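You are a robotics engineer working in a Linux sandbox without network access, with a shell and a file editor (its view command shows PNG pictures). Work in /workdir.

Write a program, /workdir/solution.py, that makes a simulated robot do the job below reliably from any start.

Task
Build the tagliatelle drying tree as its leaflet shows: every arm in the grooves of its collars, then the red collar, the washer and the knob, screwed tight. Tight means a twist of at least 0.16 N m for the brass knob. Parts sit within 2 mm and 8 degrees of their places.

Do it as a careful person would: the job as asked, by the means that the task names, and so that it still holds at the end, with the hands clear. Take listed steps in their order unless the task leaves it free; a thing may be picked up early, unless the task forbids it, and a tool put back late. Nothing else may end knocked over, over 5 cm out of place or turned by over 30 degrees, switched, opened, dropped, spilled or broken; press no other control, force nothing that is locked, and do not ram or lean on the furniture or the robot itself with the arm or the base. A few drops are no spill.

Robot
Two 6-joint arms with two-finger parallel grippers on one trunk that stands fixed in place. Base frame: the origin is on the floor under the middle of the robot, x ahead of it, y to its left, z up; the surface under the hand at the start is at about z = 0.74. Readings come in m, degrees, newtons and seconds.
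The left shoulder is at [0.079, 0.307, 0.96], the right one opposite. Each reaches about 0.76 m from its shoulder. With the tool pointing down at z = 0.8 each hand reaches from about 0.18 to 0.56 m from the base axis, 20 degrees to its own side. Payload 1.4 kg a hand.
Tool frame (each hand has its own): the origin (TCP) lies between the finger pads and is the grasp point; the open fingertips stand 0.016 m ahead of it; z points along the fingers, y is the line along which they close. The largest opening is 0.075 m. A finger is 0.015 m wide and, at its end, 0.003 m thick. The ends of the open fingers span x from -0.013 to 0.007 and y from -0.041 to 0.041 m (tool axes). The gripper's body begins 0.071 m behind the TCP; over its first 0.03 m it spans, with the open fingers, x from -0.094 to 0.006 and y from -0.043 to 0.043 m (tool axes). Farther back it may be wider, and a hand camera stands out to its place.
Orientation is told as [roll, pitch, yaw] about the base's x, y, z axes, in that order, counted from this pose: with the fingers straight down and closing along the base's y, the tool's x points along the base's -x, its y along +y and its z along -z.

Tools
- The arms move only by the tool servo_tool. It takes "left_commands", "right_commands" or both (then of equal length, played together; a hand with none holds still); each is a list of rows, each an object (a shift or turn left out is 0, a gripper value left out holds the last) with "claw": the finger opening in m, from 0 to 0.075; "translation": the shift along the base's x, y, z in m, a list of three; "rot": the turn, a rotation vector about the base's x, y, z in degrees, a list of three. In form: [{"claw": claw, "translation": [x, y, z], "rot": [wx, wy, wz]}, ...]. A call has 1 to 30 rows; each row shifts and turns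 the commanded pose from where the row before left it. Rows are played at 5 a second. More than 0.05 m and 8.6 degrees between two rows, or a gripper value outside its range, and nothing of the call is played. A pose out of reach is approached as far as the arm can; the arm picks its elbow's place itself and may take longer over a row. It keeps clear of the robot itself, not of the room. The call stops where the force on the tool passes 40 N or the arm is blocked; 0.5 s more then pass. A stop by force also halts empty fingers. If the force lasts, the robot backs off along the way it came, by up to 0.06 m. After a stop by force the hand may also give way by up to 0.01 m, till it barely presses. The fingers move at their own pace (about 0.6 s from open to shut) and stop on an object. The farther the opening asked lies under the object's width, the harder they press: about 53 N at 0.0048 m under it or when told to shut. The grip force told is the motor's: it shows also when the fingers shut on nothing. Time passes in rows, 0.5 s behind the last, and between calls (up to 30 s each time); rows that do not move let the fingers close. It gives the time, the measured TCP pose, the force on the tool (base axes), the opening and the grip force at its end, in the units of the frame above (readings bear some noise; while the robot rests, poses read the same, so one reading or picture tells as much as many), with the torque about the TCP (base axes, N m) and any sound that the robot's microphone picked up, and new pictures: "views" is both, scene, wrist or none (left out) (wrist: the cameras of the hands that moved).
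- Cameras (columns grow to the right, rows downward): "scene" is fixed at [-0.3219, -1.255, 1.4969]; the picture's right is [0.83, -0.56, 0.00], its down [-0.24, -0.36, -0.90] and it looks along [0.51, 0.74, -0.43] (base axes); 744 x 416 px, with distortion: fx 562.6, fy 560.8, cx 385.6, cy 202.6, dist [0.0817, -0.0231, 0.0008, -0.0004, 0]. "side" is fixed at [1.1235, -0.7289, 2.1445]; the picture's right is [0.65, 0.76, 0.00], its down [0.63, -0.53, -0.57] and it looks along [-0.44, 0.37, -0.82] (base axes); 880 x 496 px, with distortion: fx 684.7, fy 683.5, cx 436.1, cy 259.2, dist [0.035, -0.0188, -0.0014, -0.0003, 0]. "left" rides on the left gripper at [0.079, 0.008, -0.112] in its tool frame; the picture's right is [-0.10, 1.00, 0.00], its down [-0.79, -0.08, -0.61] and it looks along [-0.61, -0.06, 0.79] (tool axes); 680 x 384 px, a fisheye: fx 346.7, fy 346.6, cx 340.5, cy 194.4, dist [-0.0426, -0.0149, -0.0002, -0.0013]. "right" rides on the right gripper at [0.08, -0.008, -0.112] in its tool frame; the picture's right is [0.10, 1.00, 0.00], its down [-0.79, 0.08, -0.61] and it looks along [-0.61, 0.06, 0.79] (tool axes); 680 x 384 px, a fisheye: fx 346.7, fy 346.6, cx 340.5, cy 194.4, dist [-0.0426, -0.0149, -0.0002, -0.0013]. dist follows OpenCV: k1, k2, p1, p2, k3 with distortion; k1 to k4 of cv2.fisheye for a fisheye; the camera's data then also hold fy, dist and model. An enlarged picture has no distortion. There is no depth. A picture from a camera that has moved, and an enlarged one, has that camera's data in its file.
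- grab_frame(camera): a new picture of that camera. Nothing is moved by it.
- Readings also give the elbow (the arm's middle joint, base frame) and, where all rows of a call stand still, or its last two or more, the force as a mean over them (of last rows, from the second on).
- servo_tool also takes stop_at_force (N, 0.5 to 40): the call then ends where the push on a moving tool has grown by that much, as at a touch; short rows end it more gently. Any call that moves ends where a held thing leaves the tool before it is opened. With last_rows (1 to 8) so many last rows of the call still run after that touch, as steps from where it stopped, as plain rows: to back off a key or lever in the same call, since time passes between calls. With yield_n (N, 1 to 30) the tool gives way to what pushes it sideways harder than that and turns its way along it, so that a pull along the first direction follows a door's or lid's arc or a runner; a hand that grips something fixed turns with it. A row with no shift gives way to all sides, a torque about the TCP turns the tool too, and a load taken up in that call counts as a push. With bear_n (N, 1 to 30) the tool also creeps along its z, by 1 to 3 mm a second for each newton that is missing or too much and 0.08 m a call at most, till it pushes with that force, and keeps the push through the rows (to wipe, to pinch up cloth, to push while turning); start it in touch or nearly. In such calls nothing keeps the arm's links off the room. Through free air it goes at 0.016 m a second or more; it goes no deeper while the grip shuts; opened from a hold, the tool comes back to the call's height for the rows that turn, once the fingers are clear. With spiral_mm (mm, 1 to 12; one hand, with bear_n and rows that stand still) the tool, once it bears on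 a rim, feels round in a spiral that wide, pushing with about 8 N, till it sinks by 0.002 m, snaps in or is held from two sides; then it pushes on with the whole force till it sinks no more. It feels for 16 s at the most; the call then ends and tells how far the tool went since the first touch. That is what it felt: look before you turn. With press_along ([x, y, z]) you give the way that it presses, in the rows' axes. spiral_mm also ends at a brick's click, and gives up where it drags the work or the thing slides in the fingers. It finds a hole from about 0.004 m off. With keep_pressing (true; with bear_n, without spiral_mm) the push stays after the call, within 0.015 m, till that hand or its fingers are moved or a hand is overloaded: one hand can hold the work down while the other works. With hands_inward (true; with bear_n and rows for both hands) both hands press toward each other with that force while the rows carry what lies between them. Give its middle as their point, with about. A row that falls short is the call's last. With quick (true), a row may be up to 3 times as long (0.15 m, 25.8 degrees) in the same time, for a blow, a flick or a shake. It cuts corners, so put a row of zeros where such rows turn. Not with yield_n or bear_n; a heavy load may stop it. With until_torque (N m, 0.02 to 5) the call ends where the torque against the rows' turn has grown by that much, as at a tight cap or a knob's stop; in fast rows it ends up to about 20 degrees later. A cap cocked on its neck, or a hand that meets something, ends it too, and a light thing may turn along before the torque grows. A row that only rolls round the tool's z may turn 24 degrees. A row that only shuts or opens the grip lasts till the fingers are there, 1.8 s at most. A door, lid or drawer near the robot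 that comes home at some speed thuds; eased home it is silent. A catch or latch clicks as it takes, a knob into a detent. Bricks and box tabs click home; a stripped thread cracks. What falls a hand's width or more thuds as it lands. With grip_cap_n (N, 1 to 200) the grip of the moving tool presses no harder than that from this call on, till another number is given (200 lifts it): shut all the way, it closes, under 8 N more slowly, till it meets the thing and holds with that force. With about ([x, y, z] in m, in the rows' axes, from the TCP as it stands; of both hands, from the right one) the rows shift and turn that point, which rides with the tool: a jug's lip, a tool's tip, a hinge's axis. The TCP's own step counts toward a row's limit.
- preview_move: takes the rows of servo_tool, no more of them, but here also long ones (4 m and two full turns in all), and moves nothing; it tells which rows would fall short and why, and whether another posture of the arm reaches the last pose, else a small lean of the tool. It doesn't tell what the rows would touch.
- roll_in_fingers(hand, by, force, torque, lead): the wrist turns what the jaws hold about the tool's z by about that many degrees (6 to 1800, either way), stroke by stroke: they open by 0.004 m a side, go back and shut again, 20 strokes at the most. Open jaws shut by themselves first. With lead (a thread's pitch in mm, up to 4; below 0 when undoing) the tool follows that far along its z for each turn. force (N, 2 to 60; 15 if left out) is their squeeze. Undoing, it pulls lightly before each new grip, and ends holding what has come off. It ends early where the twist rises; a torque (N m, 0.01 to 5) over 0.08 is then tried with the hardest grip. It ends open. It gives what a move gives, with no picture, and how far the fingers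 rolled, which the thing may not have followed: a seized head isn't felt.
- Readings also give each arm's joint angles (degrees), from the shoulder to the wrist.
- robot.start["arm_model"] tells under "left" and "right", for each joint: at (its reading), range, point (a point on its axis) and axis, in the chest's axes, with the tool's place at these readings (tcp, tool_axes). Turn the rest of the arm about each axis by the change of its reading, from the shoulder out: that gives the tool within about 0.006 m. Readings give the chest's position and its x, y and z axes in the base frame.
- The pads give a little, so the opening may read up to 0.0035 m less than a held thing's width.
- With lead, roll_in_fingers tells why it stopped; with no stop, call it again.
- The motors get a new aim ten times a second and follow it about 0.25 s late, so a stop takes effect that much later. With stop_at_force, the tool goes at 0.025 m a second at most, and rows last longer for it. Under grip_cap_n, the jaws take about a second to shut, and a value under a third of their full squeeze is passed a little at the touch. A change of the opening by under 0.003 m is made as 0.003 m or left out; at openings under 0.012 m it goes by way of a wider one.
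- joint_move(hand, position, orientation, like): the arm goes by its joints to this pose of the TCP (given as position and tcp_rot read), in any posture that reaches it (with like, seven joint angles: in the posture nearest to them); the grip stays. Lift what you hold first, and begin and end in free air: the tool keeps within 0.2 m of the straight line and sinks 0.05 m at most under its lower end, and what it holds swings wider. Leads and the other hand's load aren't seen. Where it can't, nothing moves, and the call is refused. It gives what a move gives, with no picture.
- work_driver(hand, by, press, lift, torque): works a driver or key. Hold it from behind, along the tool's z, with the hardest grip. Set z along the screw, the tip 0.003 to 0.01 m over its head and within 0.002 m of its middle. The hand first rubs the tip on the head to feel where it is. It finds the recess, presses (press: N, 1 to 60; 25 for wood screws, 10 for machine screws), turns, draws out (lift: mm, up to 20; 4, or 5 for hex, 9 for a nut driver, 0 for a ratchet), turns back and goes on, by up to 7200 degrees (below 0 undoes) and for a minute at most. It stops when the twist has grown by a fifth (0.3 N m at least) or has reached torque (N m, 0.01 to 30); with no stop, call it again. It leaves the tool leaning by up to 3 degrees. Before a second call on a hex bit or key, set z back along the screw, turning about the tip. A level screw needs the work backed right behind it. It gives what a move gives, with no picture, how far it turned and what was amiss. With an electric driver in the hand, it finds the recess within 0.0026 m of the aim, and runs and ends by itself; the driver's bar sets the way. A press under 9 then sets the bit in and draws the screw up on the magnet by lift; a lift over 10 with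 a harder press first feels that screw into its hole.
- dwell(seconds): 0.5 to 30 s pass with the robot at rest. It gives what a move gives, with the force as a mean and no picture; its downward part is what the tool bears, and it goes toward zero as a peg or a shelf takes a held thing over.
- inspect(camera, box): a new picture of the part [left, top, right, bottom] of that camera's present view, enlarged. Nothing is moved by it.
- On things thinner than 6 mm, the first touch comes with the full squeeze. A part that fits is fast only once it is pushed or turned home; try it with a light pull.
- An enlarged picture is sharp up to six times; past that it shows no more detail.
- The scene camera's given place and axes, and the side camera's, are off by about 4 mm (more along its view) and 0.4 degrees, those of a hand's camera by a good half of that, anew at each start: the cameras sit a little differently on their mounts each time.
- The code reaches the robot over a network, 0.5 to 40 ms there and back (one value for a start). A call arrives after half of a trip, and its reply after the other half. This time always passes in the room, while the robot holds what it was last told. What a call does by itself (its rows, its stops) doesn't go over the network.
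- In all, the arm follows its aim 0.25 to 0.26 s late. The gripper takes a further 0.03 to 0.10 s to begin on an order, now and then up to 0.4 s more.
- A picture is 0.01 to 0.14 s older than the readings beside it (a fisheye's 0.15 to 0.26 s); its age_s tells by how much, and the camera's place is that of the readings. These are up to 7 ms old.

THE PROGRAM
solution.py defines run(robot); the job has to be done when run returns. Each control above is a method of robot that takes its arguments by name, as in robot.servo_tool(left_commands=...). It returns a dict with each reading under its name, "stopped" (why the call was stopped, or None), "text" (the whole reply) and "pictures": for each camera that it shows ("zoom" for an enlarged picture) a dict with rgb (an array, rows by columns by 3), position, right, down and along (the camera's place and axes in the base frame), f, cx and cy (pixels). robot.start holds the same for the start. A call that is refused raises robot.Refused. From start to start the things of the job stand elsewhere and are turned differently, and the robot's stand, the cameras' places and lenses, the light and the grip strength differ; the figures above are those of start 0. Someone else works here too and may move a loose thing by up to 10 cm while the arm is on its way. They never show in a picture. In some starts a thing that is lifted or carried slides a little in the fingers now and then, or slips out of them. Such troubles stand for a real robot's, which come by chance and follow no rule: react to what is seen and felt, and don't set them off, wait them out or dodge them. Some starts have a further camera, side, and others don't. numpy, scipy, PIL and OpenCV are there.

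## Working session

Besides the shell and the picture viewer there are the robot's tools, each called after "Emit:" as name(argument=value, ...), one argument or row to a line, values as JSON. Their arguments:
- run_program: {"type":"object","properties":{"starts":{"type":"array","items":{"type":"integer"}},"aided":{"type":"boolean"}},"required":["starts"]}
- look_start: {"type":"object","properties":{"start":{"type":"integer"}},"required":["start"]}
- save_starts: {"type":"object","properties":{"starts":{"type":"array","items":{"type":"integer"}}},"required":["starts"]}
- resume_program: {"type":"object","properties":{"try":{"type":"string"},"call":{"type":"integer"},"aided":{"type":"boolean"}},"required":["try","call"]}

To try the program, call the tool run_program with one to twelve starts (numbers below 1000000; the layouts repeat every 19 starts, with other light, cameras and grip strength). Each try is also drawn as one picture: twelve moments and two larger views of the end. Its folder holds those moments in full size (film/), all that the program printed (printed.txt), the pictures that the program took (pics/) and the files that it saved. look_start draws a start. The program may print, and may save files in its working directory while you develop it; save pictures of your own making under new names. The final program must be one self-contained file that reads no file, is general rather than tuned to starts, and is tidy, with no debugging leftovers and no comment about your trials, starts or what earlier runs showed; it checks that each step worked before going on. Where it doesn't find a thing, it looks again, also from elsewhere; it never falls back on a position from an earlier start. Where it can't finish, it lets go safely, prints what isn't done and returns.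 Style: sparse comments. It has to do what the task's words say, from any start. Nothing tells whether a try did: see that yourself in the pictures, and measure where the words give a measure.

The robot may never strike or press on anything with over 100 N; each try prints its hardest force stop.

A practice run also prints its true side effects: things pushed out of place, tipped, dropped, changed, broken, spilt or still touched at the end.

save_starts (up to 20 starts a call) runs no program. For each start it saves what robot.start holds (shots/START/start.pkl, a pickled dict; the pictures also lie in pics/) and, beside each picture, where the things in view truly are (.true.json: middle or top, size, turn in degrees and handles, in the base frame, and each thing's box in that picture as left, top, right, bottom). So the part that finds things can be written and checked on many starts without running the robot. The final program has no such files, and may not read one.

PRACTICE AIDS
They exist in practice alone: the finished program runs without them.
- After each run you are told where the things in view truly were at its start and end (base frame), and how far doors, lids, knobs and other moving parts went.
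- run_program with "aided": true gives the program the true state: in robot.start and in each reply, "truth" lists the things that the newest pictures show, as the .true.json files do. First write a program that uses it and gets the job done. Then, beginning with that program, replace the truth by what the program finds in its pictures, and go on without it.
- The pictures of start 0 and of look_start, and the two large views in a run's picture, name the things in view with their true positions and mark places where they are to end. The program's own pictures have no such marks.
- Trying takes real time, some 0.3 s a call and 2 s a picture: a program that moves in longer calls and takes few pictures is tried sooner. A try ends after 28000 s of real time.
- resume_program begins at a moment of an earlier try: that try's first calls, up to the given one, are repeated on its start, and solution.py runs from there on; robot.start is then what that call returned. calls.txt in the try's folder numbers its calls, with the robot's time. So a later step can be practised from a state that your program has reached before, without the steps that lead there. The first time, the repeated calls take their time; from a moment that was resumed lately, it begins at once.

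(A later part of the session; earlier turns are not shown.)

```bash
cd /workdir; cat src/64_stack.py
```

```text
    # ------------------------------------------------------------ stacking

    def holding(self, hand, place, yaw):
        return upright(place, yaw) @ inverse(hand.load[1])

    def facing_yaw(self, hand, place):
        """The held part's turn when the hand points at a place from the shoulder."""
        return yaw_of(hand.tool @ hand.load[1]) - heading_of(hand.tool) + hand.radial(place)

    def nearest_yaw(self, hand, place, wanted, swing=np.pi):
        """The turn of the held part nearest to the wanted one that the hand can give it at a place."""
        middle = self.facing_yaw(hand, place)
        for away in np.linspace(np.clip(wrap(wanted - middle), -swing, swing), 0, 19):
            if hand.reaches(self.holding(hand, place, middle + away)):
                return middle + away
        raise Setback(f"the {hand.side} hand cannot reach the rod")

    def hover(self, hand, yaw):
        """Holds the part over the rod's tip, and stands the other hand where it sees both from the side."""
        tip, watcher = self.tree.tip, hand.other
        self.park(watcher)
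        hand.travel(self.holding(hand, tip + UP * 20 * MM, yaw), self.obstacles())
        for swing, lean in product((15, 0), (43, 50)):
            heading = watcher.radial(tip) - np.sign(watcher.shoulder[1]) * swing * DEG
            target = watcher.standpoint(tip + UP * 0.11 - flat(heading) * 0.2, heading, lean * DEG, self.obstacles())
            if target is not None:
                return watcher.travel(target, self.obstacles(), 0.075)

    def sight_hole(self, hand):
        """Where the rod's tip and the held part's hole are. The other hand's picture settles depth and height."""
        tree, kind, gripper = self.tree, hand.load[0], gripper_shape(hand.opening)
        view = self.look_at_load(hand, around(tree.tip, 28 * MM, -70 * MM, 0))
        T = self.feel_load(hand, view)
        tip, _ = tree.sight_tip(view, [(kind.shape, T)])
        snap('tip', view, [(kind.shape, T), (ROD, pose(tip))])  # dev
        side = hand.other.look(around(tree.tip, 45 * MM, -55 * MM, 35 * MM))
        side_tip, shows = tree.sight_tip(side, [(kind.shape, T), (gripper, hand.tool)])
        if not shows:
            raise Setback("the tree is not where it was")
        shift, ray, side_ray = side_tip - tip, unit(tip - view.eye), unit(tip - side.eye)
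        cov = spread(0.3, 0.3, 0.3, 1.5) + along(ray, 2.5 * MM)
        fingers = fit(side, gripper, shifted(hand.tool, shift), cov, [(kind.shape, shifted(T, shift))]).T
        shape = ARM_HOLE if kind is ARM else kind.shape
        seen = fit_widely(side, shape, shifted(T, shift), cov, [(gripper, fingers)], tries=3)
        depth, rise, _ = np.linalg.solve(np.c_[ray, UP, side_ray], seen.T[:3, 3] - shift - T[:3, 3])
        snap('side', side, [(shape, seen.T), (ROD, pose(tip + shift)), (gripper, fingers)])  # dev
        say(f'side {seen.support:.2f} depth {depth * 1e3:.2f} rise {rise * 1e3:.2f} hole', (T[:3, 3] - tip + ray * depth + UP * rise) @ turn(UP * heading_of(hand.tool)) * 1e3)  # dev
        return tip - (ray * depth + UP * rise) * (seen.support > 0.55), T[:3, 3]

    def line_up(self, hand, yaw, aside):
        """Brings the held part's hole over the rod's tip. Returns the shoulder's turn down to the tip."""
        tip, kind, aside = self.tree.tip, hand.load[0], flat(heading_of(hand.tool)) * aside
        q = hand.path([self.holding(hand, tip + aside - UP * 2 * MM, yaw)])[0]
        hand.follow(np.linspace(hand.joints, q - [0, 2.0 * DEG, 0, 0, 0, 0], 7)[1:], rest=3)
        for _ in range(5):
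            tip, _ = self.sight_hole(hand)
            step = hand.offset(hand.load[1][:3, 3], tip + aside)
            off = np.abs(step) * [0, 0, 0, 1, 1, 0] > (0.25 if kind in (COLLAR, RED) else 0.16) * DEG
            if not off.any():
                break
            hand.nudge(step, off)
        return step[1]

    def thread(self, hand):
        """Lowers the held part onto the rod by the shoulder alone, which keeps its line."""
        tree = self.tree
        yaw = self.nearest_yaw(hand, tree.tip + UP * 20 * MM, tree.wanted(), 20 * DEG * (hand.load[0] is not WASHER))
        self.hover(hand, yaw)
        for aside in ASIDES:
            for angle in (self.line_up(hand, yaw, aside) + 0.9 * DEG, 0.7 * DEG):
                hand.lower_shoulder(angle)
                tip, hole = self.sight_hole(hand)
                if hole[2] < tip[2] - 3 * MM and length((hole - tip)[:2]) < 7 * MM:
                    tree.newest = hand.tool @ hand.load[1]
                    return self.park(hand.other)
            hand.lower_shoulder(-2.4 * DEG)
        raise Setback(f"the {hand.load[0].name} did not go onto the rod")

    def glide(self, hand, *stations, speed=0.05):
        """Takes the held part along and round the rod, through pairs of height and yaw."""
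        T = hand.tool @ hand.load[1]
        now, poses = np.array([T[2, 3], stations[0][1] - wrap(stations[0][1] - yaw_of(T), 2 * np.pi)]), []
        for station in np.array(stations):
            count = int(length((station - now) * [1, 0.1]) / (0.2 * speed)) + 1
            steps = np.linspace(now, station, count + 1)[1:]
            poses += [self.holding(hand, [*self.tree.place[:2], z], yaw) for z, yaw in steps]
            now = station
        hand.follow(hand.path(poses), rest=2, free=False)
        self.tree.newest = upright(self.tree.seat, yaw_of(hand.tool @ hand.load[1]))
        say('glide', mmdeg(gap(hand.tool @ hand.load[1], poses[-1] @ hand.load[1])), hand.force)  # dev

    def least_lean(self):
        """The lean at which the rod misses the gripper's body while a collar is held at its seat."""
        above = ROD_TIP - self.tree.height(self.tree.level) - COLLAR.grip[2]
        return min(np.arccos(min(63 * MM / above, 1)), 57 * DEG) if above > 0 else 0

    def lean_back(self, hand, angle):
        """Pivots the fingers on a collar that the rod holds upright."""
        kind, start, T = hand.load[0], hand.tool, hand.tool @ hand.load[1]
        middle = pose(apply(T, [0, 0, 14 * MM]))
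        pivoted = lambda angle: middle @ pose(axes=turn(-start[:3, 1] * angle)) @ inverse(middle) @ start
        path = hand.path(map(pivoted, [*np.linspace(0, angle + 3 * DEG, 8)[1:], angle + 3 * DEG, angle]))
        hand.fingers(0, 5)
        hand.follow(path, rest=2, free=False)
        hand.fingers(0, kind.squeeze)
        hand.load = (kind, inverse(hand.tool) @ T)
        self.feel_load(hand, self.look_at_load(hand))

    def lower(self, hand, slack):
        """Turns the held part toward its groove, rocks it into the groove if it gets there, and lets go.

        An arm that does not get there is left where the other hand can take it.
        """
        tree, kind = self.tree, hand.load[0]
        seat, wanted = tree.seat, tree.wanted()
        for _ in range(2):
            short = self.least_lean() - np.arccos(-hand.load[1][2, 2])
            if kind is COLLAR and short > DEG:
                self.glide(hand, (tree.tip[2] - 70 * MM, yaw_of(hand.tool @ hand.load[1])))
                self.lean_back(hand, short + 2.5 * DEG)
        now = yaw_of(hand.tool @ hand.load[1])
        if kind is WASHER:
            self.glide(hand, (seat[2] + 5 * MM, now), speed=0.025)
            return self.let_go(hand)
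        pause = seat + UP * 9 * MM
        yaw = self.nearest_yaw(hand, pause, wanted)
        if kind is ARM and abs(wrap(yaw - wanted)) > slack:
            mine, others = hand.radial(seat), hand.other.radial(seat)
            yaw = self.nearest_yaw(hand, pause, others + np.clip(mine - others, -42 * DEG, 42 * DEG))
        self.glide(hand, (pause[2], yaw - wrap(yaw - now, 2 * np.pi)), (pause[2], yaw))
        view = self.look_at_load(hand, around(seat, 40 * MM, -60 * MM, 0))
        trunk = tree.sight(view, [(kind.shape, self.feel_load(hand, view))])
        bottom = seat[2] + np.clip(apply(trunk.T, seat - tree.place)[2] - seat[2], -3 * MM, 3 * MM)
        say('bottom', (bottom - seat[2]) * 1e3, f'{trunk.support:.2f} short {wrap(yaw - wanted) / DEG:.1f}')  # dev
        if abs(wrap(yaw - wanted)) <= slack:
            turns = [yaw + angle * DEG for angle in (0, 3, -3, 1.5, 0)]
            turns = [a for a in turns if hand.reaches(self.holding(hand, seat, a))] or [yaw]
            self.glide(hand, *[(bottom - 3.5 * MM, a) for a in turns], speed=0.02)
        else:
            self.glide(hand, (bottom + GROOVE_DEPTH - 1.5 * MM, yaw), speed=0.02)
        self.let_go(hand)

    def take_on_rod(self):
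        """Grips the newest part again with the hand that can turn it farthest toward its groove."""
        tree, options = self.tree, []
        kind, place, cloud = STEPS[tree.level], tree.newest[:3, 3], tree.cloud()
        below = cloud[cloud[:, 2] < tree.seat[2] - 2 * MM]
        leans = [max(lean * DEG, self.least_lean() * (kind is COLLAR)) for lean in (45, 55, 62)]
        for hand, lean in product(self.hands, leans):
            radial = hand.radial(place)
            if kind is ARM:
                heading = radial + wrap(yaw_of(tree.newest) - radial)
                twist = radial + wrap(tree.wanted() - radial) - heading
            else:
                twist = wrap(tree.wanted() - yaw_of(tree.newest))
                heading = radial + np.clip(-twist / 2, -0.6, 0.6)
            tools = [grip_pose(kind, place + UP * 9 * MM, heading + angle, lean) for angle in np.linspace(0, twist, 10)]
            roomy = lambda T: hand.clearance(shifted(T, -UP * 9 * MM), below, kind.width + 0.02) > 3 * MM
            good = np.cumprod([hand.reaches(T) and roomy(T) for T in tools]).sum()
            if good and hand.reaches(backed_off(tools[0], 25 * MM, 10 * MM)):
                cost = abs(twist) * (10 - good) / 9 + 0.01 * (abs(wrap(heading + twist - radial)) + 2 * lean)
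                options.append((cost, heading, lean, hand))
        if not options:
            raise Setback(f"the {kind.name} cannot be reached on the rod")
        _, heading, lean, hand = min(options, key=lambda option: option[0])
        say('regrip', hand.side, heading / DEG, lean / DEG, _ / DEG)  # dev
        self.park(hand.other)
        self.grip_on_rod(hand, kind, heading, lean)
        return hand

    def seen_shift(self, view, others=()):
        """How far the top of the tree shows from where it is thought to be."""
        tree = self.tree
        trunk = tree.sight(view, others)
        say(f'seen shift {trunk.support:.2f}', (apply(trunk.T, tree.seat - tree.place) - tree.seat) * 1e3)  # dev
        snap('shift', view, [(PLAIN_FOOT, trunk.T)])  # dev
        return np.clip(apply(trunk.T, tree.seat - tree.place) - tree.seat, -6 * MM, 6 * MM) * (trunk.support > 0.35)

    def grip_on_rod(self, hand, kind, heading, lean):
        T = self.tree.newest
        tool = grip_pose(kind, T[:3, 3], heading, lean)
        tool = shifted(tool, apply(tipping(T), tool[:3, 3]) - tool[:3, 3])
        hand.travel(backed_off(tool, 25 * MM, 19 * MM), self.obstacles(), kind.width + 0.02)
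        shift = self.seen_shift(hand.look(around(T[:3, 3], 60 * MM, -60 * MM, 35 * MM)), [(kind.shape, T)])
        hand.move(backed_off(shifted(tool, shift), 0, 8 * MM), shifted(tool, shift), speed=0.04, rest=2)
        hand.fingers(0, kind.squeeze)
        say('regripped', shift * 1e3, hand.opening, mmdeg(gap(hand.tool, shifted(tool, shift))))  # dev
        hand.load = (kind, inverse(hand.tool) @ shifted(T, shift))
        if not hand.holds(kind):
            raise Setback(f"the {kind.name} was not gripped on the rod")
        if tilt_of(T) > 5 * DEG:
            self.feel_load(hand, self.look_at_load(hand))

    def watch_top(self, hand):
        """A picture of the tree's top from the side of its highest arm."""
        tree = self.tree
        poses = [T for kind, T in [*tree.parts(), (STEPS[tree.level], tree.newest)] if kind is ARM and T is not None]
        radial = hand.radial(tree.place)
        hidden = lambda heading: max(40 * DEG - abs(wrap(heading - yaw_of(poses[-1]))), 0) if poses else 0
        headings = radial + np.arange(-45, 46, 15) * DEG
        for heading in sorted(headings, key=lambda h: hidden(h) + 0.2 * abs(h - heading_of(hand.tool))):
            target = hand.standpoint(tree.seat + (UP * 50 - flat(heading) * 45) * MM, heading, 45 * DEG, tree.cloud())
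            if target is not None:
                hand.travel(target, self.obstacles(), 0.075)
                break
        return hand.look(around(tree.seat, 0.09 if STEPS[tree.level] is ARM else 0.06, -0.07, 0.04))

    def check_top(self, first):
        """Whether the next part sits in its place. If one hand does not see it on the rod, the other one looks."""
        tree, guess = self.tree, self.tree.newest
        for hand in (first, first.other):
            tree.newest = guess
            self.park(hand.other)
            seated = self.sight_top(self.watch_top(hand))
            if tree.newest is not None:
                return seated and STEPS[tree.level] is not KNOB
        return False

    def sight_top(self, view):
        """Looks for the next part on the rod and notes its pose. Returns whether it sits in its place."""
        tree, kind = self.tree, STEPS[self.tree.level]
        guess = upright(tree.seat + UP * 7 * MM * (kind is KNOB), tree.wanted()) if tree.newest is None else tree.newest
        rise = guess[2, 3] - tree.seat[2] if kind is KNOB else 1.5 * MM
        trunk = tree.sight(view, [(kind.shape, guess)])
        if trunk.support < 0.4:
            raise Setback("the tree is not where it was")
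        guess = trunk.T @ upright(UP * (tree.height(tree.level) + rise), yaw_of(guess))
        others, cov = tree.shapes(trunk.T), spread(0.5, 0.7, 2.5, 2)
        seen = fit_part(view, kind, guess, cov, others)
        if seen.support < 0.7 and kind is not KNOB:
            tipped = fit_part(view, kind, shifted(guess, UP * 2 * MM), spread(0.7, 5, 8, 3), others)
            seen = tipped if tipped.support > max(seen.support + 0.1, 0.68) else seen
        above = (inverse(trunk.T) @ seen.T)[2, 3] - tree.height(tree.level)
        off = wrap(yaw_of(seen.T) - tree.wanted()) * (kind is not WASHER)
        snap('top', view, [(kind.shape, seen.T), (PLAIN_FOOT, trunk.T)])  # dev
        say(f'top {seen.support:.2f} trunk {trunk.support:.2f} above {above * 1e3:.2f} yaw {wrap(yaw_of(seen.T)) / DEG:.1f} off {off / DEG:.1f}', mmdeg(gap(seen.T, guess)), true_top(tree))  # dev
        crept = (apply(trunk.T, tree.seat - tree.place) - tree.seat) * [1, 1, 0]
        if length(crept) > 2.5 * MM:
            tree.place = tree.place + 0.7 * crept
        axes = (tipping(seen.T) @ upright(UP, yaw_of(seen.T)))[:3, :3]
        tree.newest = pose(tree.seat + UP * max(above, 0), axes) if seen.support > 0.55 else None
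        return tree.newest is not None and above < 1.5 * MM and abs(off) < 4.5 * DEG and tilt_of(seen.T) < 5 * DEG

    def add_part(self):
        tree, kind = self.tree, STEPS[self.tree.level]
        if tree.yaw is None:
            self.find_groove(self.left)
        if tree.newest is None:
            hand = self.fetch(kind)
            checkpoint(self, f'picked{tree.level}')  # dev
            self.thread(hand)
            self.lower(hand, 2 * DEG)
        else:
            hand = self.take_on_rod()
            self.lower(hand, 5 * DEG)
        if self.check_top(hand):
            tree.accept()
            self.failed = []
```

```bash
cd /workdir; python3 w/final.py v; cp solution.py w/final_2.py; md5sum solution.py; grep -nE "truth|snap\(|say\(|checkpoint|open\(|pickle|imwrite" solution.py
```

```text
undefined []
unused ['_', '__init__']
2102 lines; 0 over 120
8ab2b8e3f5513ab0804dad1d03c067e4  solution.py
```

Emit:
run_program(
  starts=[142,143,144,145,146,147,148,149,150,151,152,153],
)

```text
start 142: the program ran to its end; ended at 1524 s after 784 calls; force stops 0; side effects: none; picture: runs/048_start142/film.png
truly, at the start (base frame, m): marble tree foot middle [0.494, -0.072, 0.876], turned 15.0 degrees; drying arm middle [0.54, 0.32, 0.761], turned 0.0 degrees; drying arm middle [0.54, 0.272, 0.761], turned 0.0 degrees; drying arm middle [0.54, 0.224, 0.761], turned 0.0 degrees; drying arm middle [0.54, 0.176, 0.761], turned 0.0 degrees; drying arm middle [0.54, 0.128, 0.761], turned 0.0 degrees; drying arm middle [0.54, 0.08, 0.761], turned 0.0 degrees; grooved collar middle [0.69, -0.343, 0.751], turned 91.0 degrees; grooved collar middle [0.696, -0.479, 0.751], turned -143.0 degrees; grooved collar middle [0.514, -0.263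, 0.756], turned -110.0 degrees; grooved collar middle [0.514, -0.331, 0.756], turned -15.0 degrees; grooved collar middle [0.515, -0.399, 0.756], turned -60.0 degrees; red top collar middle [0.603, -0.298, 0.752], turned 151.0 degrees; wide washer middle [0.442, -0.332, 0.755], turned -90.0 degrees; brass knob middle [0.413, -0.273, 0.756], turned 25.0 degrees; collar tray middle [0.514, -0.331, 0.748], turned -90.0 degrees
truly, at the end (base frame, m): marble tree foot middle [0.494, -0.071, 0.876], turned 15.0 degrees; drying arm middle [0.494, -0.072, 0.981], turned -12.0 degrees; drying arm middle [0.494, -0.072, 0.957], turned -42.0 degrees; drying arm middle [0.494, -0.072, 0.933], turned -75.0 degrees; drying arm middle [0.494, -0.071, 0.909], turned 75.0 degrees; drying arm middle [0.494, -0.071, 0.886], turned 44.0 degrees; drying arm middle [0.494, -0.071, 0.862], turned 14.0 degrees; grooved collar middle [0.494, -0.072, 0.945], turned 122.0 degrees; grooved collar middle [0.494, -0.072, 0.969], turned -27.0 degrees; grooved collar middle [0.494, -0.071, 0.874], turned -151.0 degrees; grooved collar middle [0.494, -0.071, 0.898], turned 60.0 degrees; grooved collar middle [0.494, -0.071, 0.921], turned -90.0 degrees; red top collar middle [0.494, -0.072, 0.99], turned 167.0 degrees; wide washer middle [0.494, -0.072, 0.998], turned -59.0 degrees; brass knob middle [0.494, -0.071, 1.01], turned 138.0 degrees; collar tray middle [0.514, -0.331, 0.748], turned -90.0 degrees
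The tree is built; its knob took a twist of 0.28 N m.

start 143: the program ran to its end; ended at 1502 s after 768 calls; force stops 0; side effects: none; picture: runs/048_start143/film.png
truly, at the start (base frame, m): marble tree foot middle [0.48, -0.012, 0.876], turned -96.0 degrees; drying arm middle [0.469, 0.373, 0.761], turned -1.0 degrees; drying arm middle [0.468, 0.325, 0.761], turned -1.0 degrees; drying arm middle [0.467, 0.277, 0.761], turned -1.0 degrees; drying arm middle [0.466, 0.229, 0.761], turned -1.0 degrees; drying arm middle [0.465, 0.181, 0.761], turned -1.0 degrees; drying arm middle [0.464, 0.133, 0.761], turned -1.0 degrees; grooved collar middle [0.618, -0.327, 0.751], turned -9.0 degrees; grooved collar middle [0.526, -0.366, 0.756], turned -42.0 degrees; grooved collar middle [0.459, -0.228, 0.756], turned -112.0 degrees; grooved collar middle [0.457, -0.295, 0.756], turned -17.0 degrees; grooved collar middle [0.454, -0.363, 0.756], turned -62.0 degrees; red top collar middle [0.535, -0.214, 0.752], turned 45.0 degrees; wide washer middle [0.385, -0.293, 0.755], turned -92.0 degrees; brass knob middle [0.388, -0.234, 0.756], turned 97.0 degrees; collar tray middle [0.457, -0.295, 0.748], turned -92.0 degrees
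truly, at the end (base frame, m): marble tree foot middle [0.48, -0.012, 0.876], turned -96.0 degrees; drying arm middle [0.48, -0.012, 0.981], turned 54.0 degrees; drying arm middle [0.48, -0.012, 0.957], turned 23.0 degrees; drying arm middle [0.481, -0.012, 0.933], turned -7.0 degrees; drying arm middle [0.481, -0.012, 0.91], turned -37.0 degrees; drying arm middle [0.481, -0.012, 0.886], turned -66.0 degrees; drying arm middle [0.48, -0.012, 0.862], turned -97.0 degrees; grooved collar middle [0.481, -0.012, 0.921], turned -23.0 degrees; grooved collar middle [0.48, -0.012, 0.969], turned 38.0 degrees; grooved collar middle [0.48, -0.011, 0.874], turned -82.0 degrees; grooved collar middle [0.48, -0.012, 0.898], turned -51.0 degrees; grooved collar middle [0.481, -0.012, 0.945], turned 7.0 degrees; red top collar middle [0.48, -0.012, 0.99], turned 54.0 degrees; wide washer middle [0.48, -0.012, 0.998], turned -65.0 degrees; brass knob middle [0.48, -0.012, 1.01], turned -153.0 degrees; collar tray middle [0.457, -0.295, 0.748], turned -92.0 degrees
The tree is built; its knob took a twist of 0.32 N m.

start 144: the program ran to its end; ended at 1615 s after 818 calls; force stops 0; side effects: none; picture: runs/048_start144/film.png
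truly, at the start (base frame, m): marble tree foot middle [0.601, -0.052, 0.876], turned -81.0 degrees; drying arm middle [0.551, 0.372, 0.761], turned 0.0 degrees; drying arm middle [0.551, 0.324, 0.761], turned 0.0 degrees; drying arm middle [0.551, 0.276, 0.761], turned 0.0 degrees; drying arm middle [0.552, 0.228, 0.761], turned 0.0 degrees; drying arm middle [0.552, 0.18, 0.761], turned 0.0 degrees; drying arm middle [0.552, 0.132, 0.761], turned 0.0 degrees; grooved collar middle [0.544, -0.435, 0.751], turned -166.0 degrees; grooved collar middle [0.677, -0.397, 0.751], turned 38.0 degrees; grooved collar middle [0.408, -0.201, 0.756], turned 136.0 degrees; grooved collar middle [0.501, -0.28, 0.756], turned -15.0 degrees; grooved collar middle [0.501, -0.348, 0.756], turned -60.0 degrees; red top collar middle [0.573, -0.212, 0.752], turned -70.0 degrees; wide washer middle [0.429, -0.28, 0.755], turned -90.0 degrees; brass knob middle [0.418, -0.372, 0.756], turned 151.0 degrees; collar tray middle [0.501, -0.28, 0.748], turned -90.0 degrees
truly, at the end (base frame, m): marble tree foot middle [0.516, -0.054, 0.876], turned -81.0 degrees; drying arm middle [0.517, -0.054, 0.981], turned 66.0 degrees; drying arm middle [0.516, -0.053, 0.958], turned 36.0 degrees; drying arm middle [0.517, -0.054, 0.934], turned 8.0 degrees; drying arm middle [0.516, -0.054, 0.886], turned -52.0 degrees; drying arm middle [0.517, -0.054, 0.91], turned -22.0 degrees; drying arm middle [0.516, -0.054, 0.862], turned -82.0 degrees; grooved collar middle [0.516, -0.054, 0.946], turned -158.0 degrees; grooved collar middle [0.517, -0.054, 0.969], turned 50.0 degrees; grooved collar middle [0.516, -0.054, 0.898], turned 143.0 degrees; grooved collar middle [0.516, -0.053, 0.874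], turned -67.0 degrees; grooved collar middle [0.516, -0.054, 0.922], turned -7.0 degrees; red top collar middle [0.516, -0.054, 0.99], turned -115.0 degrees; wide washer middle [0.516, -0.054, 0.998], turned -73.0 degrees; brass knob middle [0.516, -0.054, 1.01], turned -32.0 degrees; collar tray middle [0.501, -0.28, 0.748], turned -90.0 degrees
The tree is built; its knob took a twist of 0.31 N m.

start 145: the program ran to its end; ended at 1561 s after 797 calls; force stops 0; side effects: none; picture: runs/048_start145/film.png
truly, at the start (base frame, m): marble tree foot middle [0.489, -0.09, 0.876], turned -152.0 degrees; drying arm middle [0.54, 0.32, 0.761], turned 0.0 degrees; drying arm middle [0.54, 0.272, 0.761], turned 0.0 degrees; drying arm middle [0.54, 0.224, 0.761], turned 0.0 degrees; drying arm middle [0.54, 0.176, 0.761], turned 0.0 degrees; drying arm middle [0.54, 0.128, 0.761], turned 0.0 degrees; drying arm middle [0.54, 0.08, 0.761], turned 0.0 degrees; grooved collar middle [0.631, -0.471, 0.751], turned 55.0 degrees; grooved collar middle [0.699, -0.413, 0.751], turned -98.0 degrees; grooved collar middle [0.515, -0.267, 0.756], turned -110.0 degrees; grooved collar middle [0.51, -0.415, 0.756], turned 138.0 degrees; grooved collar middle [0.429, -0.276, 0.756], turned -8.0 degrees; red top collar middle [0.587, -0.267, 0.752], turned -70.0 degrees; wide washer middle [0.443, -0.335, 0.755], turned -90.0 degrees; brass knob middle [0.413, -0.4, 0.756], turned -90.0 degrees; collar tray middle [0.515, -0.335, 0.748], turned -90.0 degrees
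truly, at the end (base frame, m): marble tree foot middle [0.489, -0.09, 0.876], turned -152.0 degrees; drying arm middle [0.49, -0.09, 0.981], turned 0.0 degrees; drying arm middle [0.489, -0.09, 0.958], turned -28.0 degrees; drying arm middle [0.49, -0.09, 0.934], turned -60.0 degrees; drying arm middle [0.49, -0.09, 0.91], turned -92.0 degrees; drying arm middle [0.49, -0.089, 0.886], turned 59.0 degrees; drying arm middle [0.49, -0.09, 0.862], turned 29.0 degrees; grooved collar middle [0.489, -0.09, 0.946], turned 136.0 degrees; grooved collar middle [0.489, -0.09, 0.969], turned -13.0 degrees; grooved collar middle [0.49, -0.089, 0.874], turned -137.0 degrees; grooved collar middle [0.489, -0.089, 0.922], turned 103.0 degrees; grooved collar middle [0.49, -0.089, 0.898], turned 74.0 degrees; red top collar middle [0.489, -0.09, 0.99], turned 178.0 degrees; wide washer middle [0.489, -0.09, 0.998], turned -69.0 degrees; brass knob middle [0.489, -0.09, 1.01], turned 24.0 degrees; collar tray middle [0.515, -0.335, 0.748], turned -90.0 degrees
The tree is built; its knob took a twist of 0.52 N m.

start 146: the program ran to its end; ended at 1879 s after 914 calls; force stops 0; side effects: none; picture: runs/048_start146/film.png
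truly, at the start (base frame, m): marble tree foot middle [0.55, -0.03, 0.876], turned -87.0 degrees; drying arm middle [0.537, 0.369, 0.761], turned 2.0 degrees; drying arm middle [0.538, 0.321, 0.761], turned 2.0 degrees; drying arm middle [0.539, 0.273, 0.761], turned 2.0 degrees; drying arm middle [0.541, 0.225, 0.761], turned 2.0 degrees; drying arm middle [0.542, 0.177, 0.761], turned 2.0 degrees; drying arm middle [0.544, 0.129, 0.761], turned 2.0 degrees; grooved collar middle [0.692, -0.384, 0.751], turned 103.0 degrees; grooved collar middle [0.704, -0.286, 0.751], turned -16.0 degrees; grooved collar middle [0.423, -0.202, 0.756], turned -35.0 degrees; grooved collar middle [0.5, -0.223, 0.756], turned -58.0 degrees; grooved collar middle [0.504, -0.327, 0.756], turned -113.0 degrees; red top collar middle [0.609, -0.205, 0.752], turned 40.0 degrees; wide washer middle [0.443, -0.285, 0.755], turned -90.0 degrees; brass knob middle [0.383, -0.272, 0.753], turned -23.0 degrees; drying arm tray middle [0.54, 0.249, 0.748], turned -88.0 degrees
truly, at the end (base frame, m): marble tree foot middle [0.516, -0.048, 0.876], turned -87.0 degrees; drying arm middle [0.515, -0.048, 0.981], turned 63.0 degrees; drying arm middle [0.515, -0.048, 0.957], turned 30.0 degrees; drying arm middle [0.516, -0.049, 0.933], turned -1.0 degrees; drying arm middle [0.516, -0.048, 0.91], turned -30.0 degrees; drying arm middle [0.516, -0.048, 0.886], turned -60.0 degrees; drying arm middle [0.515, -0.048, 0.862], turned -87.0 degrees; grooved collar middle [0.515, -0.048, 0.969], turned -134.0 degrees; grooved collar middle [0.515, -0.048, 0.945], turned 15.0 degrees; grooved collar middle [0.516, -0.048, 0.922], turned -16.0 degrees; grooved collar middle [0.516, -0.047, 0.874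], turned -73.0 degrees; grooved collar middle [0.515, -0.048, 0.898], turned -46.0 degrees; red top collar middle [0.515, -0.048, 0.99], turned 61.0 degrees; wide washer middle [0.515, -0.048, 0.998], turned -77.0 degrees; brass knob middle [0.516, -0.048, 1.01], turned 50.0 degrees; collar tray middle [0.515, -0.285, 0.748], turned -90.0 degrees
The tree is built; its knob took a twist of 0.33 N m.

start 147: the program ran to its end; ended at 1512 s after 756 calls; force stops 0; side effects: none; picture: runs/048_start147/film.png
truly, at the start (base frame, m): marble tree foot middle [0.515, 0.04, 0.876], turned -95.0 degrees; drying arm middle [0.49, 0.42, 0.761], turned 0.0 degrees; drying arm middle [0.49, 0.372, 0.761], turned 0.0 degrees; drying arm middle [0.49, 0.324, 0.761], turned 0.0 degrees; drying arm middle [0.49, 0.276, 0.761], turned 0.0 degrees; drying arm middle [0.49, 0.228, 0.761], turned 0.0 degrees; drying arm middle [0.49, 0.18, 0.761], turned 0.0 degrees; grooved collar middle [0.531, -0.386, 0.751], turned -46.0 degrees; grooved collar middle [0.62, -0.273, 0.751], turned 114.0 degrees; grooved collar middle [0.449, -0.152, 0.756], turned 149.0 degrees; grooved collar middle [0.465, -0.235, 0.756], turned -15.0 degrees; grooved collar middle [0.412, -0.31, 0.756], turned 77.0 degrees; red top collar middle [0.556, -0.164, 0.752], turned -130.0 degrees; wide washer middle [0.393, -0.235, 0.755], turned -90.0 degrees; brass knob middle [0.333, -0.231, 0.754], turned 97.0 degrees; drying arm tray middle [0.49, 0.3, 0.748], turned -90.0 degrees
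truly, at the end (base frame, m): marble tree foot middle [0.477, 0.012, 0.876], turned -96.0 degrees; drying arm middle [0.478, 0.012, 0.981], turned 50.0 degrees; drying arm middle [0.478, 0.011, 0.957], turned 21.0 degrees; drying arm middle [0.478, 0.011, 0.933], turned -8.0 degrees; drying arm middle [0.478, 0.011, 0.886], turned -67.0 degrees; drying arm middle [0.478, 0.012, 0.91], turned -38.0 degrees; drying arm middle [0.478, 0.011, 0.862], turned -96.0 degrees; grooved collar middle [0.478, 0.011, 0.969], turned 35.0 degrees; grooved collar middle [0.478, 0.011, 0.945], turned -174.0 degrees; grooved collar middle [0.478, 0.012, 0.874], turned 99.0 degrees; grooved collar middle [0.477, 0.012, 0.898], turned -52.0 degrees; grooved collar middle [0.478, 0.011, 0.921], turned 157.0 degrees; red top collar middle [0.478, 0.012, 0.99], turned -131.0 degrees; wide washer middle [0.478, 0.011, 0.998], turned -74.0 degrees; brass knob middle [0.477, 0.012, 1.01], turned 146.0 degrees; drying arm tray middle [0.49, 0.3, 0.748], turned -90.0 degrees
The tree is built; its knob took a twist of 0.32 N m.

start 148: the program ran to its end; ended at 1546 s after 809 calls; force stops 0; side effects: none; picture: runs/048_start148/film.png
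truly, at the start (base frame, m): marble tree foot middle [0.556, 0.082, 0.876], turned -177.0 degrees; drying arm middle [0.464, 0.469, 0.761], turned 0.0 degrees; drying arm middle [0.464, 0.421, 0.761], turned 0.0 degrees; drying arm middle [0.464, 0.373, 0.761], turned 0.0 degrees; drying arm middle [0.464, 0.325, 0.761], turned 0.0 degrees; drying arm middle [0.464, 0.277, 0.761], turned 0.0 degrees; drying arm middle [0.464, 0.229, 0.761], turned 0.0 degrees; grooved collar middle [0.659, -0.209, 0.751], turned 108.0 degrees; grooved collar middle [0.531, -0.211, 0.756], turned 166.0 degrees; grooved collar middle [0.449, -0.14, 0.756], turned -112.0 degrees; grooved collar middle [0.447, -0.208, 0.756], turned -17.0 degrees; grooved collar middle [0.444, -0.276, 0.756], turned -62.0 degrees; red top collar middle [0.521, -0.143, 0.752], turned -72.0 degrees; wide washer middle [0.375, -0.205, 0.755], turned -92.0 degrees; brass knob middle [0.342, -0.252, 0.756], turned 76.0 degrees; collar tray middle [0.447, -0.208, 0.748], turned -92.0 degrees
truly, at the end (base frame, m): marble tree foot middle [0.477, 0.017, 0.876], turned 177.0 degrees; drying arm middle [0.477, 0.016, 0.981], turned -31.0 degrees; drying arm middle [0.477, 0.016, 0.957], turned -60.0 degrees; drying arm middle [0.477, 0.017, 0.933], turned -93.0 degrees; drying arm middle [0.477, 0.017, 0.91], turned 57.0 degrees; drying arm middle [0.477, 0.017, 0.886], turned 27.0 degrees; drying arm middle [0.477, 0.017, 0.862], turned -4.0 degrees; grooved collar middle [0.477, 0.016, 0.969], turned 135.0 degrees; grooved collar middle [0.477, 0.016, 0.921], turned -107.0 degrees; grooved collar middle [0.477, 0.017, 0.874], turned -168.0 degrees; grooved collar middle [0.477, 0.017, 0.898], turned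 41.0 degrees; grooved collar middle [0.477, 0.017, 0.945], turned -76.0 degrees; red top collar middle [0.477, 0.016, 0.99], turned -32.0 degrees; wide washer middle [0.476, 0.016, 0.998], turned -82.0 degrees; brass knob middle [0.477, 0.017, 1.01], turned -160.0 degrees; drying arm tray middle [0.464, 0.349, 0.748], turned -90.0 degrees
The tree is built; its knob took a twist of 0.37 N m.

start 149: the program ran to its end; ended at 1561 s after 796 calls; force stops 0; side effects: none; picture: runs/048_start149/film.png
truly, at the start (base frame, m): marble tree foot middle [0.509, -0.025, 0.876], turned 109.0 degrees; drying arm middle [0.54, 0.37, 0.761], turned 0.0 degrees; drying arm middle [0.54, 0.322, 0.761], turned 0.0 degrees; drying arm middle [0.54, 0.274, 0.761], turned 0.0 degrees; drying arm middle [0.54, 0.226, 0.761], turned 0.0 degrees; drying arm middle [0.54, 0.178, 0.761], turned 0.0 degrees; drying arm middle [0.54, 0.13, 0.761], turned 0.0 degrees; grooved collar middle [0.597, -0.336, 0.756], turned -165.0 degrees; grooved collar middle [0.579, -0.432, 0.751], turned 157.0 degrees; grooved collar middle [0.451, -0.2, 0.756], turned 157.0 degrees; grooved collar middle [0.523, -0.249, 0.756], turned -85.0 degrees; grooved collar middle [0.506, -0.337, 0.756], turned -139.0 degrees; red top collar middle [0.587, -0.217, 0.752], turned -70.0 degrees; wide washer middle [0.443, -0.285, 0.755], turned -90.0 degrees; brass knob middle [0.427, -0.334, 0.756], turned -163.0 degrees; collar tray middle [0.515, -0.285, 0.748], turned -90.0 degrees
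truly, at the end (base frame, m): marble tree foot middle [0.509, -0.025, 0.876], turned 109.0 degrees; drying arm middle [0.51, -0.025, 0.981], turned 80.0 degrees; drying arm middle [0.51, -0.025, 0.957], turned 48.0 degrees; drying arm middle [0.51, -0.025, 0.933], turned 19.0 degrees; drying arm middle [0.51, -0.025, 0.886], turned -42.0 degrees; drying arm middle [0.51, -0.025, 0.909], turned -11.0 degrees; drying arm middle [0.51, -0.026, 0.862], turned -71.0 degrees; grooved collar middle [0.509, -0.025, 0.921], turned -175.0 degrees; grooved collar middle [0.51, -0.025, 0.945], turned -146.0 degrees; grooved collar middle [0.509, -0.025, 0.874], turned 124.0 degrees; grooved collar middle [0.51, -0.025, 0.969], turned -116.0 degrees; grooved collar middle [0.51, -0.025, 0.898], turned -26.0 degrees; red top collar middle [0.51, -0.026, 0.99], turned -101.0 degrees; wide washer middle [0.51, -0.025, 0.998], turned -39.0 degrees; brass knob middle [0.509, -0.025, 1.01], turned -42.0 degrees; collar tray middle [0.515, -0.285, 0.748], turned -90.0 degrees
The tree is built; its knob took a twist of 0.35 N m.

start 150: the program ran to its end; ended at 1555 s after 840 calls; force stops 0; side effects: none; picture: runs/048_start150/film.png
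truly, at the start (base frame, m): marble tree foot middle [0.48, 0.004, 0.876], turned 76.0 degrees; drying arm middle [0.449, 0.421, 0.761], turned -6.0 degrees; drying arm middle [0.444, 0.373, 0.761], turned -6.0 degrees; drying arm middle [0.44, 0.325, 0.761], turned -6.0 degrees; drying arm middle [0.435, 0.278, 0.761], turned -6.0 degrees; drying arm middle [0.43, 0.23, 0.761], turned -6.0 degrees; drying arm middle [0.426, 0.182, 0.761], turned -6.0 degrees; grooved collar middle [0.467, -0.407, 0.751], turned 115.0 degrees; grooved collar middle [0.502, -0.319, 0.756], turned 9.0 degrees; grooved collar middle [0.415, -0.167, 0.756], turned -110.0 degrees; grooved collar middle [0.415, -0.235, 0.756], turned -15.0 degrees; grooved collar middle [0.415, -0.303, 0.756], turned -60.0 degrees; red top collar middle [0.487, -0.167, 0.752], turned -70.0 degrees; wide washer middle [0.343, -0.235, 0.755], turned -90.0 degrees; brass knob middle [0.343, -0.297, 0.756], turned -90.0 degrees; collar tray middle [0.415, -0.235, 0.748], turned -90.0 degrees
truly, at the end (base frame, m): marble tree foot middle [0.48, 0.004, 0.876], turned 76.0 degrees; drying arm middle [0.48, 0.004, 0.981], turned 45.0 degrees; drying arm middle [0.48, 0.005, 0.957], turned 14.0 degrees; drying arm middle [0.48, 0.004, 0.933], turned -15.0 degrees; drying arm middle [0.48, 0.004, 0.91], turned -45.0 degrees; drying arm middle [0.48, 0.004, 0.886], turned -74.0 degrees; drying arm middle [0.48, 0.005, 0.862], turned -103.0 degrees; grooved collar middle [0.48, 0.004, 0.969], turned -150.0 degrees; grooved collar middle [0.48, 0.004, 0.945], turned 0.0 degrees; grooved collar middle [0.48, 0.005, 0.874], turned -89.0 degrees; grooved collar middle [0.48, 0.004, 0.898], turned -60.0 degrees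; grooved collar middle [0.479, 0.004, 0.921], turned -31.0 degrees; red top collar middle [0.48, 0.004, 0.99], turned -136.0 degrees; wide washer middle [0.48, 0.004, 0.998], turned -85.0 degrees; brass knob middle [0.48, 0.004, 1.01], turned 45.0 degrees; drying arm tray middle [0.437, 0.302, 0.748], turned -96.0 degrees
The tree is built; its knob took a twist of 0.36 N m.

start 151: the program ran to its end; ended at 1820 s after 948 calls; force stops 0; side effects: none; picture: runs/048_start151/film.png
truly, at the start (base frame, m): marble tree foot middle [0.547, -0.046, 0.876], turned 26.0 degrees; drying arm middle [0.531, 0.374, 0.761], turned -1.0 degrees; drying arm middle [0.53, 0.326, 0.761], turned -1.0 degrees; drying arm middle [0.529, 0.278, 0.761], turned -1.0 degrees; drying arm middle [0.529, 0.23, 0.761], turned -1.0 degrees; drying arm middle [0.528, 0.182, 0.761], turned -1.0 degrees; drying arm middle [0.527, 0.134, 0.761], turned -1.0 degrees; grooved collar middle [0.584, -0.438, 0.751], turned -105.0 degrees; grooved collar middle [0.703, -0.325, 0.751], turned -179.0 degrees; grooved collar middle [0.515, -0.217, 0.756], turned -110.0 degrees; grooved collar middle [0.515, -0.285, 0.756], turned -15.0 degrees; grooved collar middle [0.502, -0.367, 0.756], turned -132.0 degrees; red top collar middle [0.587, -0.217, 0.752], turned -70.0 degrees; wide washer middle [0.443, -0.285, 0.755], turned -90.0 degrees; brass knob middle [0.409, -0.367, 0.756], turned 158.0 degrees; collar tray middle [0.515, -0.285, 0.748], turned -90.0 degrees
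truly, at the end (base frame, m): marble tree foot middle [0.515, -0.053, 0.876], turned 21.0 degrees; drying arm middle [0.516, -0.053, 0.981], turned -7.0 degrees; drying arm middle [0.516, -0.053, 0.958], turned -36.0 degrees; drying arm middle [0.516, -0.053, 0.934], turned -69.0 degrees; drying arm middle [0.516, -0.052, 0.91], turned 81.0 degrees; drying arm middle [0.516, -0.052, 0.886], turned 50.0 degrees; drying arm middle [0.515, -0.052, 0.862], turned 21.0 degrees; grooved collar middle [0.516, -0.053, 0.969], turned -22.0 degrees; grooved collar middle [0.515, -0.052, 0.922], turned -84.0 degrees; grooved collar middle [0.516, -0.052, 0.874], turned -145.0 degrees; grooved collar middle [0.516, -0.052, 0.898], turned 65.0 degrees; grooved collar middle [0.515, -0.053, 0.946], turned -53.0 degrees; red top collar middle [0.516, -0.053, 0.99], turned 172.0 degrees; wide washer middle [0.516, -0.053, 0.998], turned -68.0 degrees; brass knob middle [0.515, -0.053, 1.01], turned -6.0 degrees; collar tray middle [0.515, -0.285, 0.748], turned -90.0 degrees
The tree is built; its knob took a twist of 0.35 N m.

start 152: the program ran to its end; ended at 1636 s after 850 calls; force stops 0; side effects: none; picture: runs/048_start152/film.png
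truly, at the start (base frame, m): marble tree foot middle [0.503, -0.122, 0.876], turned 166.0 degrees; drying arm middle [0.433, 0.272, 0.761], turned 1.0 degrees; drying arm middle [0.434, 0.224, 0.761], turned 1.0 degrees; drying arm middle [0.436, 0.176, 0.761], turned 1.0 degrees; drying arm middle [0.437, 0.128, 0.761], turned 1.0 degrees; drying arm middle [0.438, 0.08, 0.761], turned 1.0 degrees; drying arm middle [0.439, 0.032, 0.761], turned 1.0 degrees; grooved collar middle [0.436, -0.557, 0.751], turned 37.0 degrees; grooved collar middle [0.613, -0.492, 0.751], turned -81.0 degrees; grooved collar middle [0.394, -0.301, 0.756], turned -133.0 degrees; grooved collar middle [0.414, -0.429, 0.756], turned -145.0 degrees; grooved collar middle [0.323, -0.329, 0.756], turned -106.0 degrees; red top collar middle [0.487, -0.317, 0.752], turned -70.0 degrees; wide washer middle [0.343, -0.385, 0.755], turned -90.0 degrees; brass knob middle [0.351, -0.465, 0.756], turned 100.0 degrees; collar tray middle [0.415, -0.385, 0.748], turned -90.0 degrees
truly, at the end (base frame, m): marble tree foot middle [0.45, -0.121, 0.876], turned 161.0 degrees; drying arm middle [0.45, -0.122, 0.981], turned -51.0 degrees; drying arm middle [0.45, -0.122, 0.957], turned -77.0 degrees; drying arm middle [0.45, -0.121, 0.933], turned 70.0 degrees; drying arm middle [0.45, -0.121, 0.862], turned -20.0 degrees; drying arm middle [0.45, -0.121, 0.91], turned 39.0 degrees; drying arm middle [0.45, -0.121, 0.886], turned 11.0 degrees; grooved collar middle [0.449, -0.121, 0.969], turned 116.0 degrees; grooved collar middle [0.45, -0.121, 0.921], turned -126.0 degrees; grooved collar middle [0.45, -0.121, 0.874], turned 175.0 degrees; grooved collar middle [0.45, -0.121, 0.945],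 turned -94.0 degrees; grooved collar middle [0.45, -0.121, 0.898], turned -155.0 degrees; red top collar middle [0.45, -0.122, 0.99], turned -52.0 degrees; wide washer middle [0.45, -0.122, 0.998], turned -61.0 degrees; brass knob middle [0.45, -0.121, 1.01], turned -50.0 degrees; collar tray middle [0.415, -0.385, 0.748], turned -90.0 degrees
The tree is built; its knob took a twist of 0.31 N m.

start 153: the program ran to its end; ended at 1552 s after 818 calls; force stops 0; side effects: none; picture: runs/048_start153/film.png
truly, at the start (base frame, m): marble tree foot middle [0.473, -0.089, 0.876], turned 173.0 degrees; drying arm middle [0.537, 0.307, 0.761], turned 1.0 degrees; drying arm middle [0.538, 0.259, 0.761], turned 1.0 degrees; drying arm middle [0.539, 0.211, 0.761], turned 1.0 degrees; drying arm middle [0.54, 0.164, 0.761], turned 1.0 degrees; drying arm middle [0.541, 0.116, 0.761], turned 1.0 degrees; drying arm middle [0.541, 0.068, 0.761], turned 1.0 degrees; grooved collar middle [0.596, -0.333, 0.756], turned 49.0 degrees; grooved collar middle [0.67, -0.453, 0.751], turned 15.0 degrees; grooved collar middle [0.44, -0.255, 0.756], turned 93.0 degrees; grooved collar middle [0.51, -0.329, 0.756], turned -15.0 degrees; grooved collar middle [0.494, -0.393, 0.756], turned 7.0 degrees; red top collar middle [0.535, -0.246, 0.752], turned 21.0 degrees; wide washer middle [0.438, -0.33, 0.755], turned -90.0 degrees; brass knob middle [0.487, -0.501, 0.751], turned -52.0 degrees; collar tray middle [0.51, -0.329, 0.748], turned -90.0 degrees
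truly, at the end (base frame, m): marble tree foot middle [0.473, -0.089, 0.876], turned 173.0 degrees; drying arm middle [0.472, -0.089, 0.981], turned -38.0 degrees; drying arm middle [0.472, -0.089, 0.957], turned -64.0 degrees; drying arm middle [0.473, -0.088, 0.933], turned -97.0 degrees; drying arm middle [0.473, -0.089, 0.91], turned 52.0 degrees; drying arm middle [0.473, -0.089, 0.886], turned 23.0 degrees; drying arm middle [0.473, -0.089, 0.862], turned -7.0 degrees; grooved collar middle [0.472, -0.089, 0.921], turned 67.0 degrees; grooved collar middle [0.472, -0.089, 0.969], turned 129.0 degrees; grooved collar middle [0.473, -0.089, 0.874], turned -172.0 degrees; grooved collar middle [0.473, -0.089, 0.898], turned 38.0 degrees; grooved collar middle [0.472, -0.089, 0.945], turned 99.0 degrees; red top collar middle [0.472, -0.089, 0.99], turned -39.0 degrees; wide washer middle [0.472, -0.089, 0.998], turned -73.0 degrees; brass knob middle [0.473, -0.089, 1.01], turned 102.0 degrees; collar tray middle [0.509, -0.329, 0.748], turned -90.0 degrees
The tree is built; its knob took a twist of 0.35 N m.
```

```bash
cd /workdir; md5sum solution.py; ls runs/048_start146; for d in runs/048_*; do echo "$d $(cat $d/printed.txt | tr '\n' ' ')"; grep -vE "^[0-9]+ [0-9.]+ s (servo_tool|inspect)$" $d/calls.txt | head -8; done
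```

```text
8ab2b8e3f5513ab0804dad1d03c067e4  solution.py
calls.txt
film
film.png
pics
printed.txt
solution.py
runs/048_start142 The tree is built; its knob took a twist of 0.28 N m. 
runs/048_start143 The tree is built; its knob took a twist of 0.32 N m. 
runs/048_start144 The tree is built; its knob took a twist of 0.31 N m. 
runs/048_start145 The tree is built; its knob took a twist of 0.52 N m. 
runs/048_start146 The tree is built; its knob took a twist of 0.33 N m. 
runs/048_start147 The tree is built; its knob took a twist of 0.32 N m. 
runs/048_start148 The tree is built; its knob took a twist of 0.37 N m. 
runs/048_start149 The tree is built; its knob took a twist of 0.35 N m. 
runs/048_start150 The tree is built; its knob took a twist of 0.36 N m. 
runs/048_start151 The tree is built; its knob took a twist of 0.35 N m. 
runs/048_start152 The tree is built; its knob took a twist of 0.31 N m. 
runs/048_start153 The tree is built; its knob took a twist of 0.35 N m. 
```

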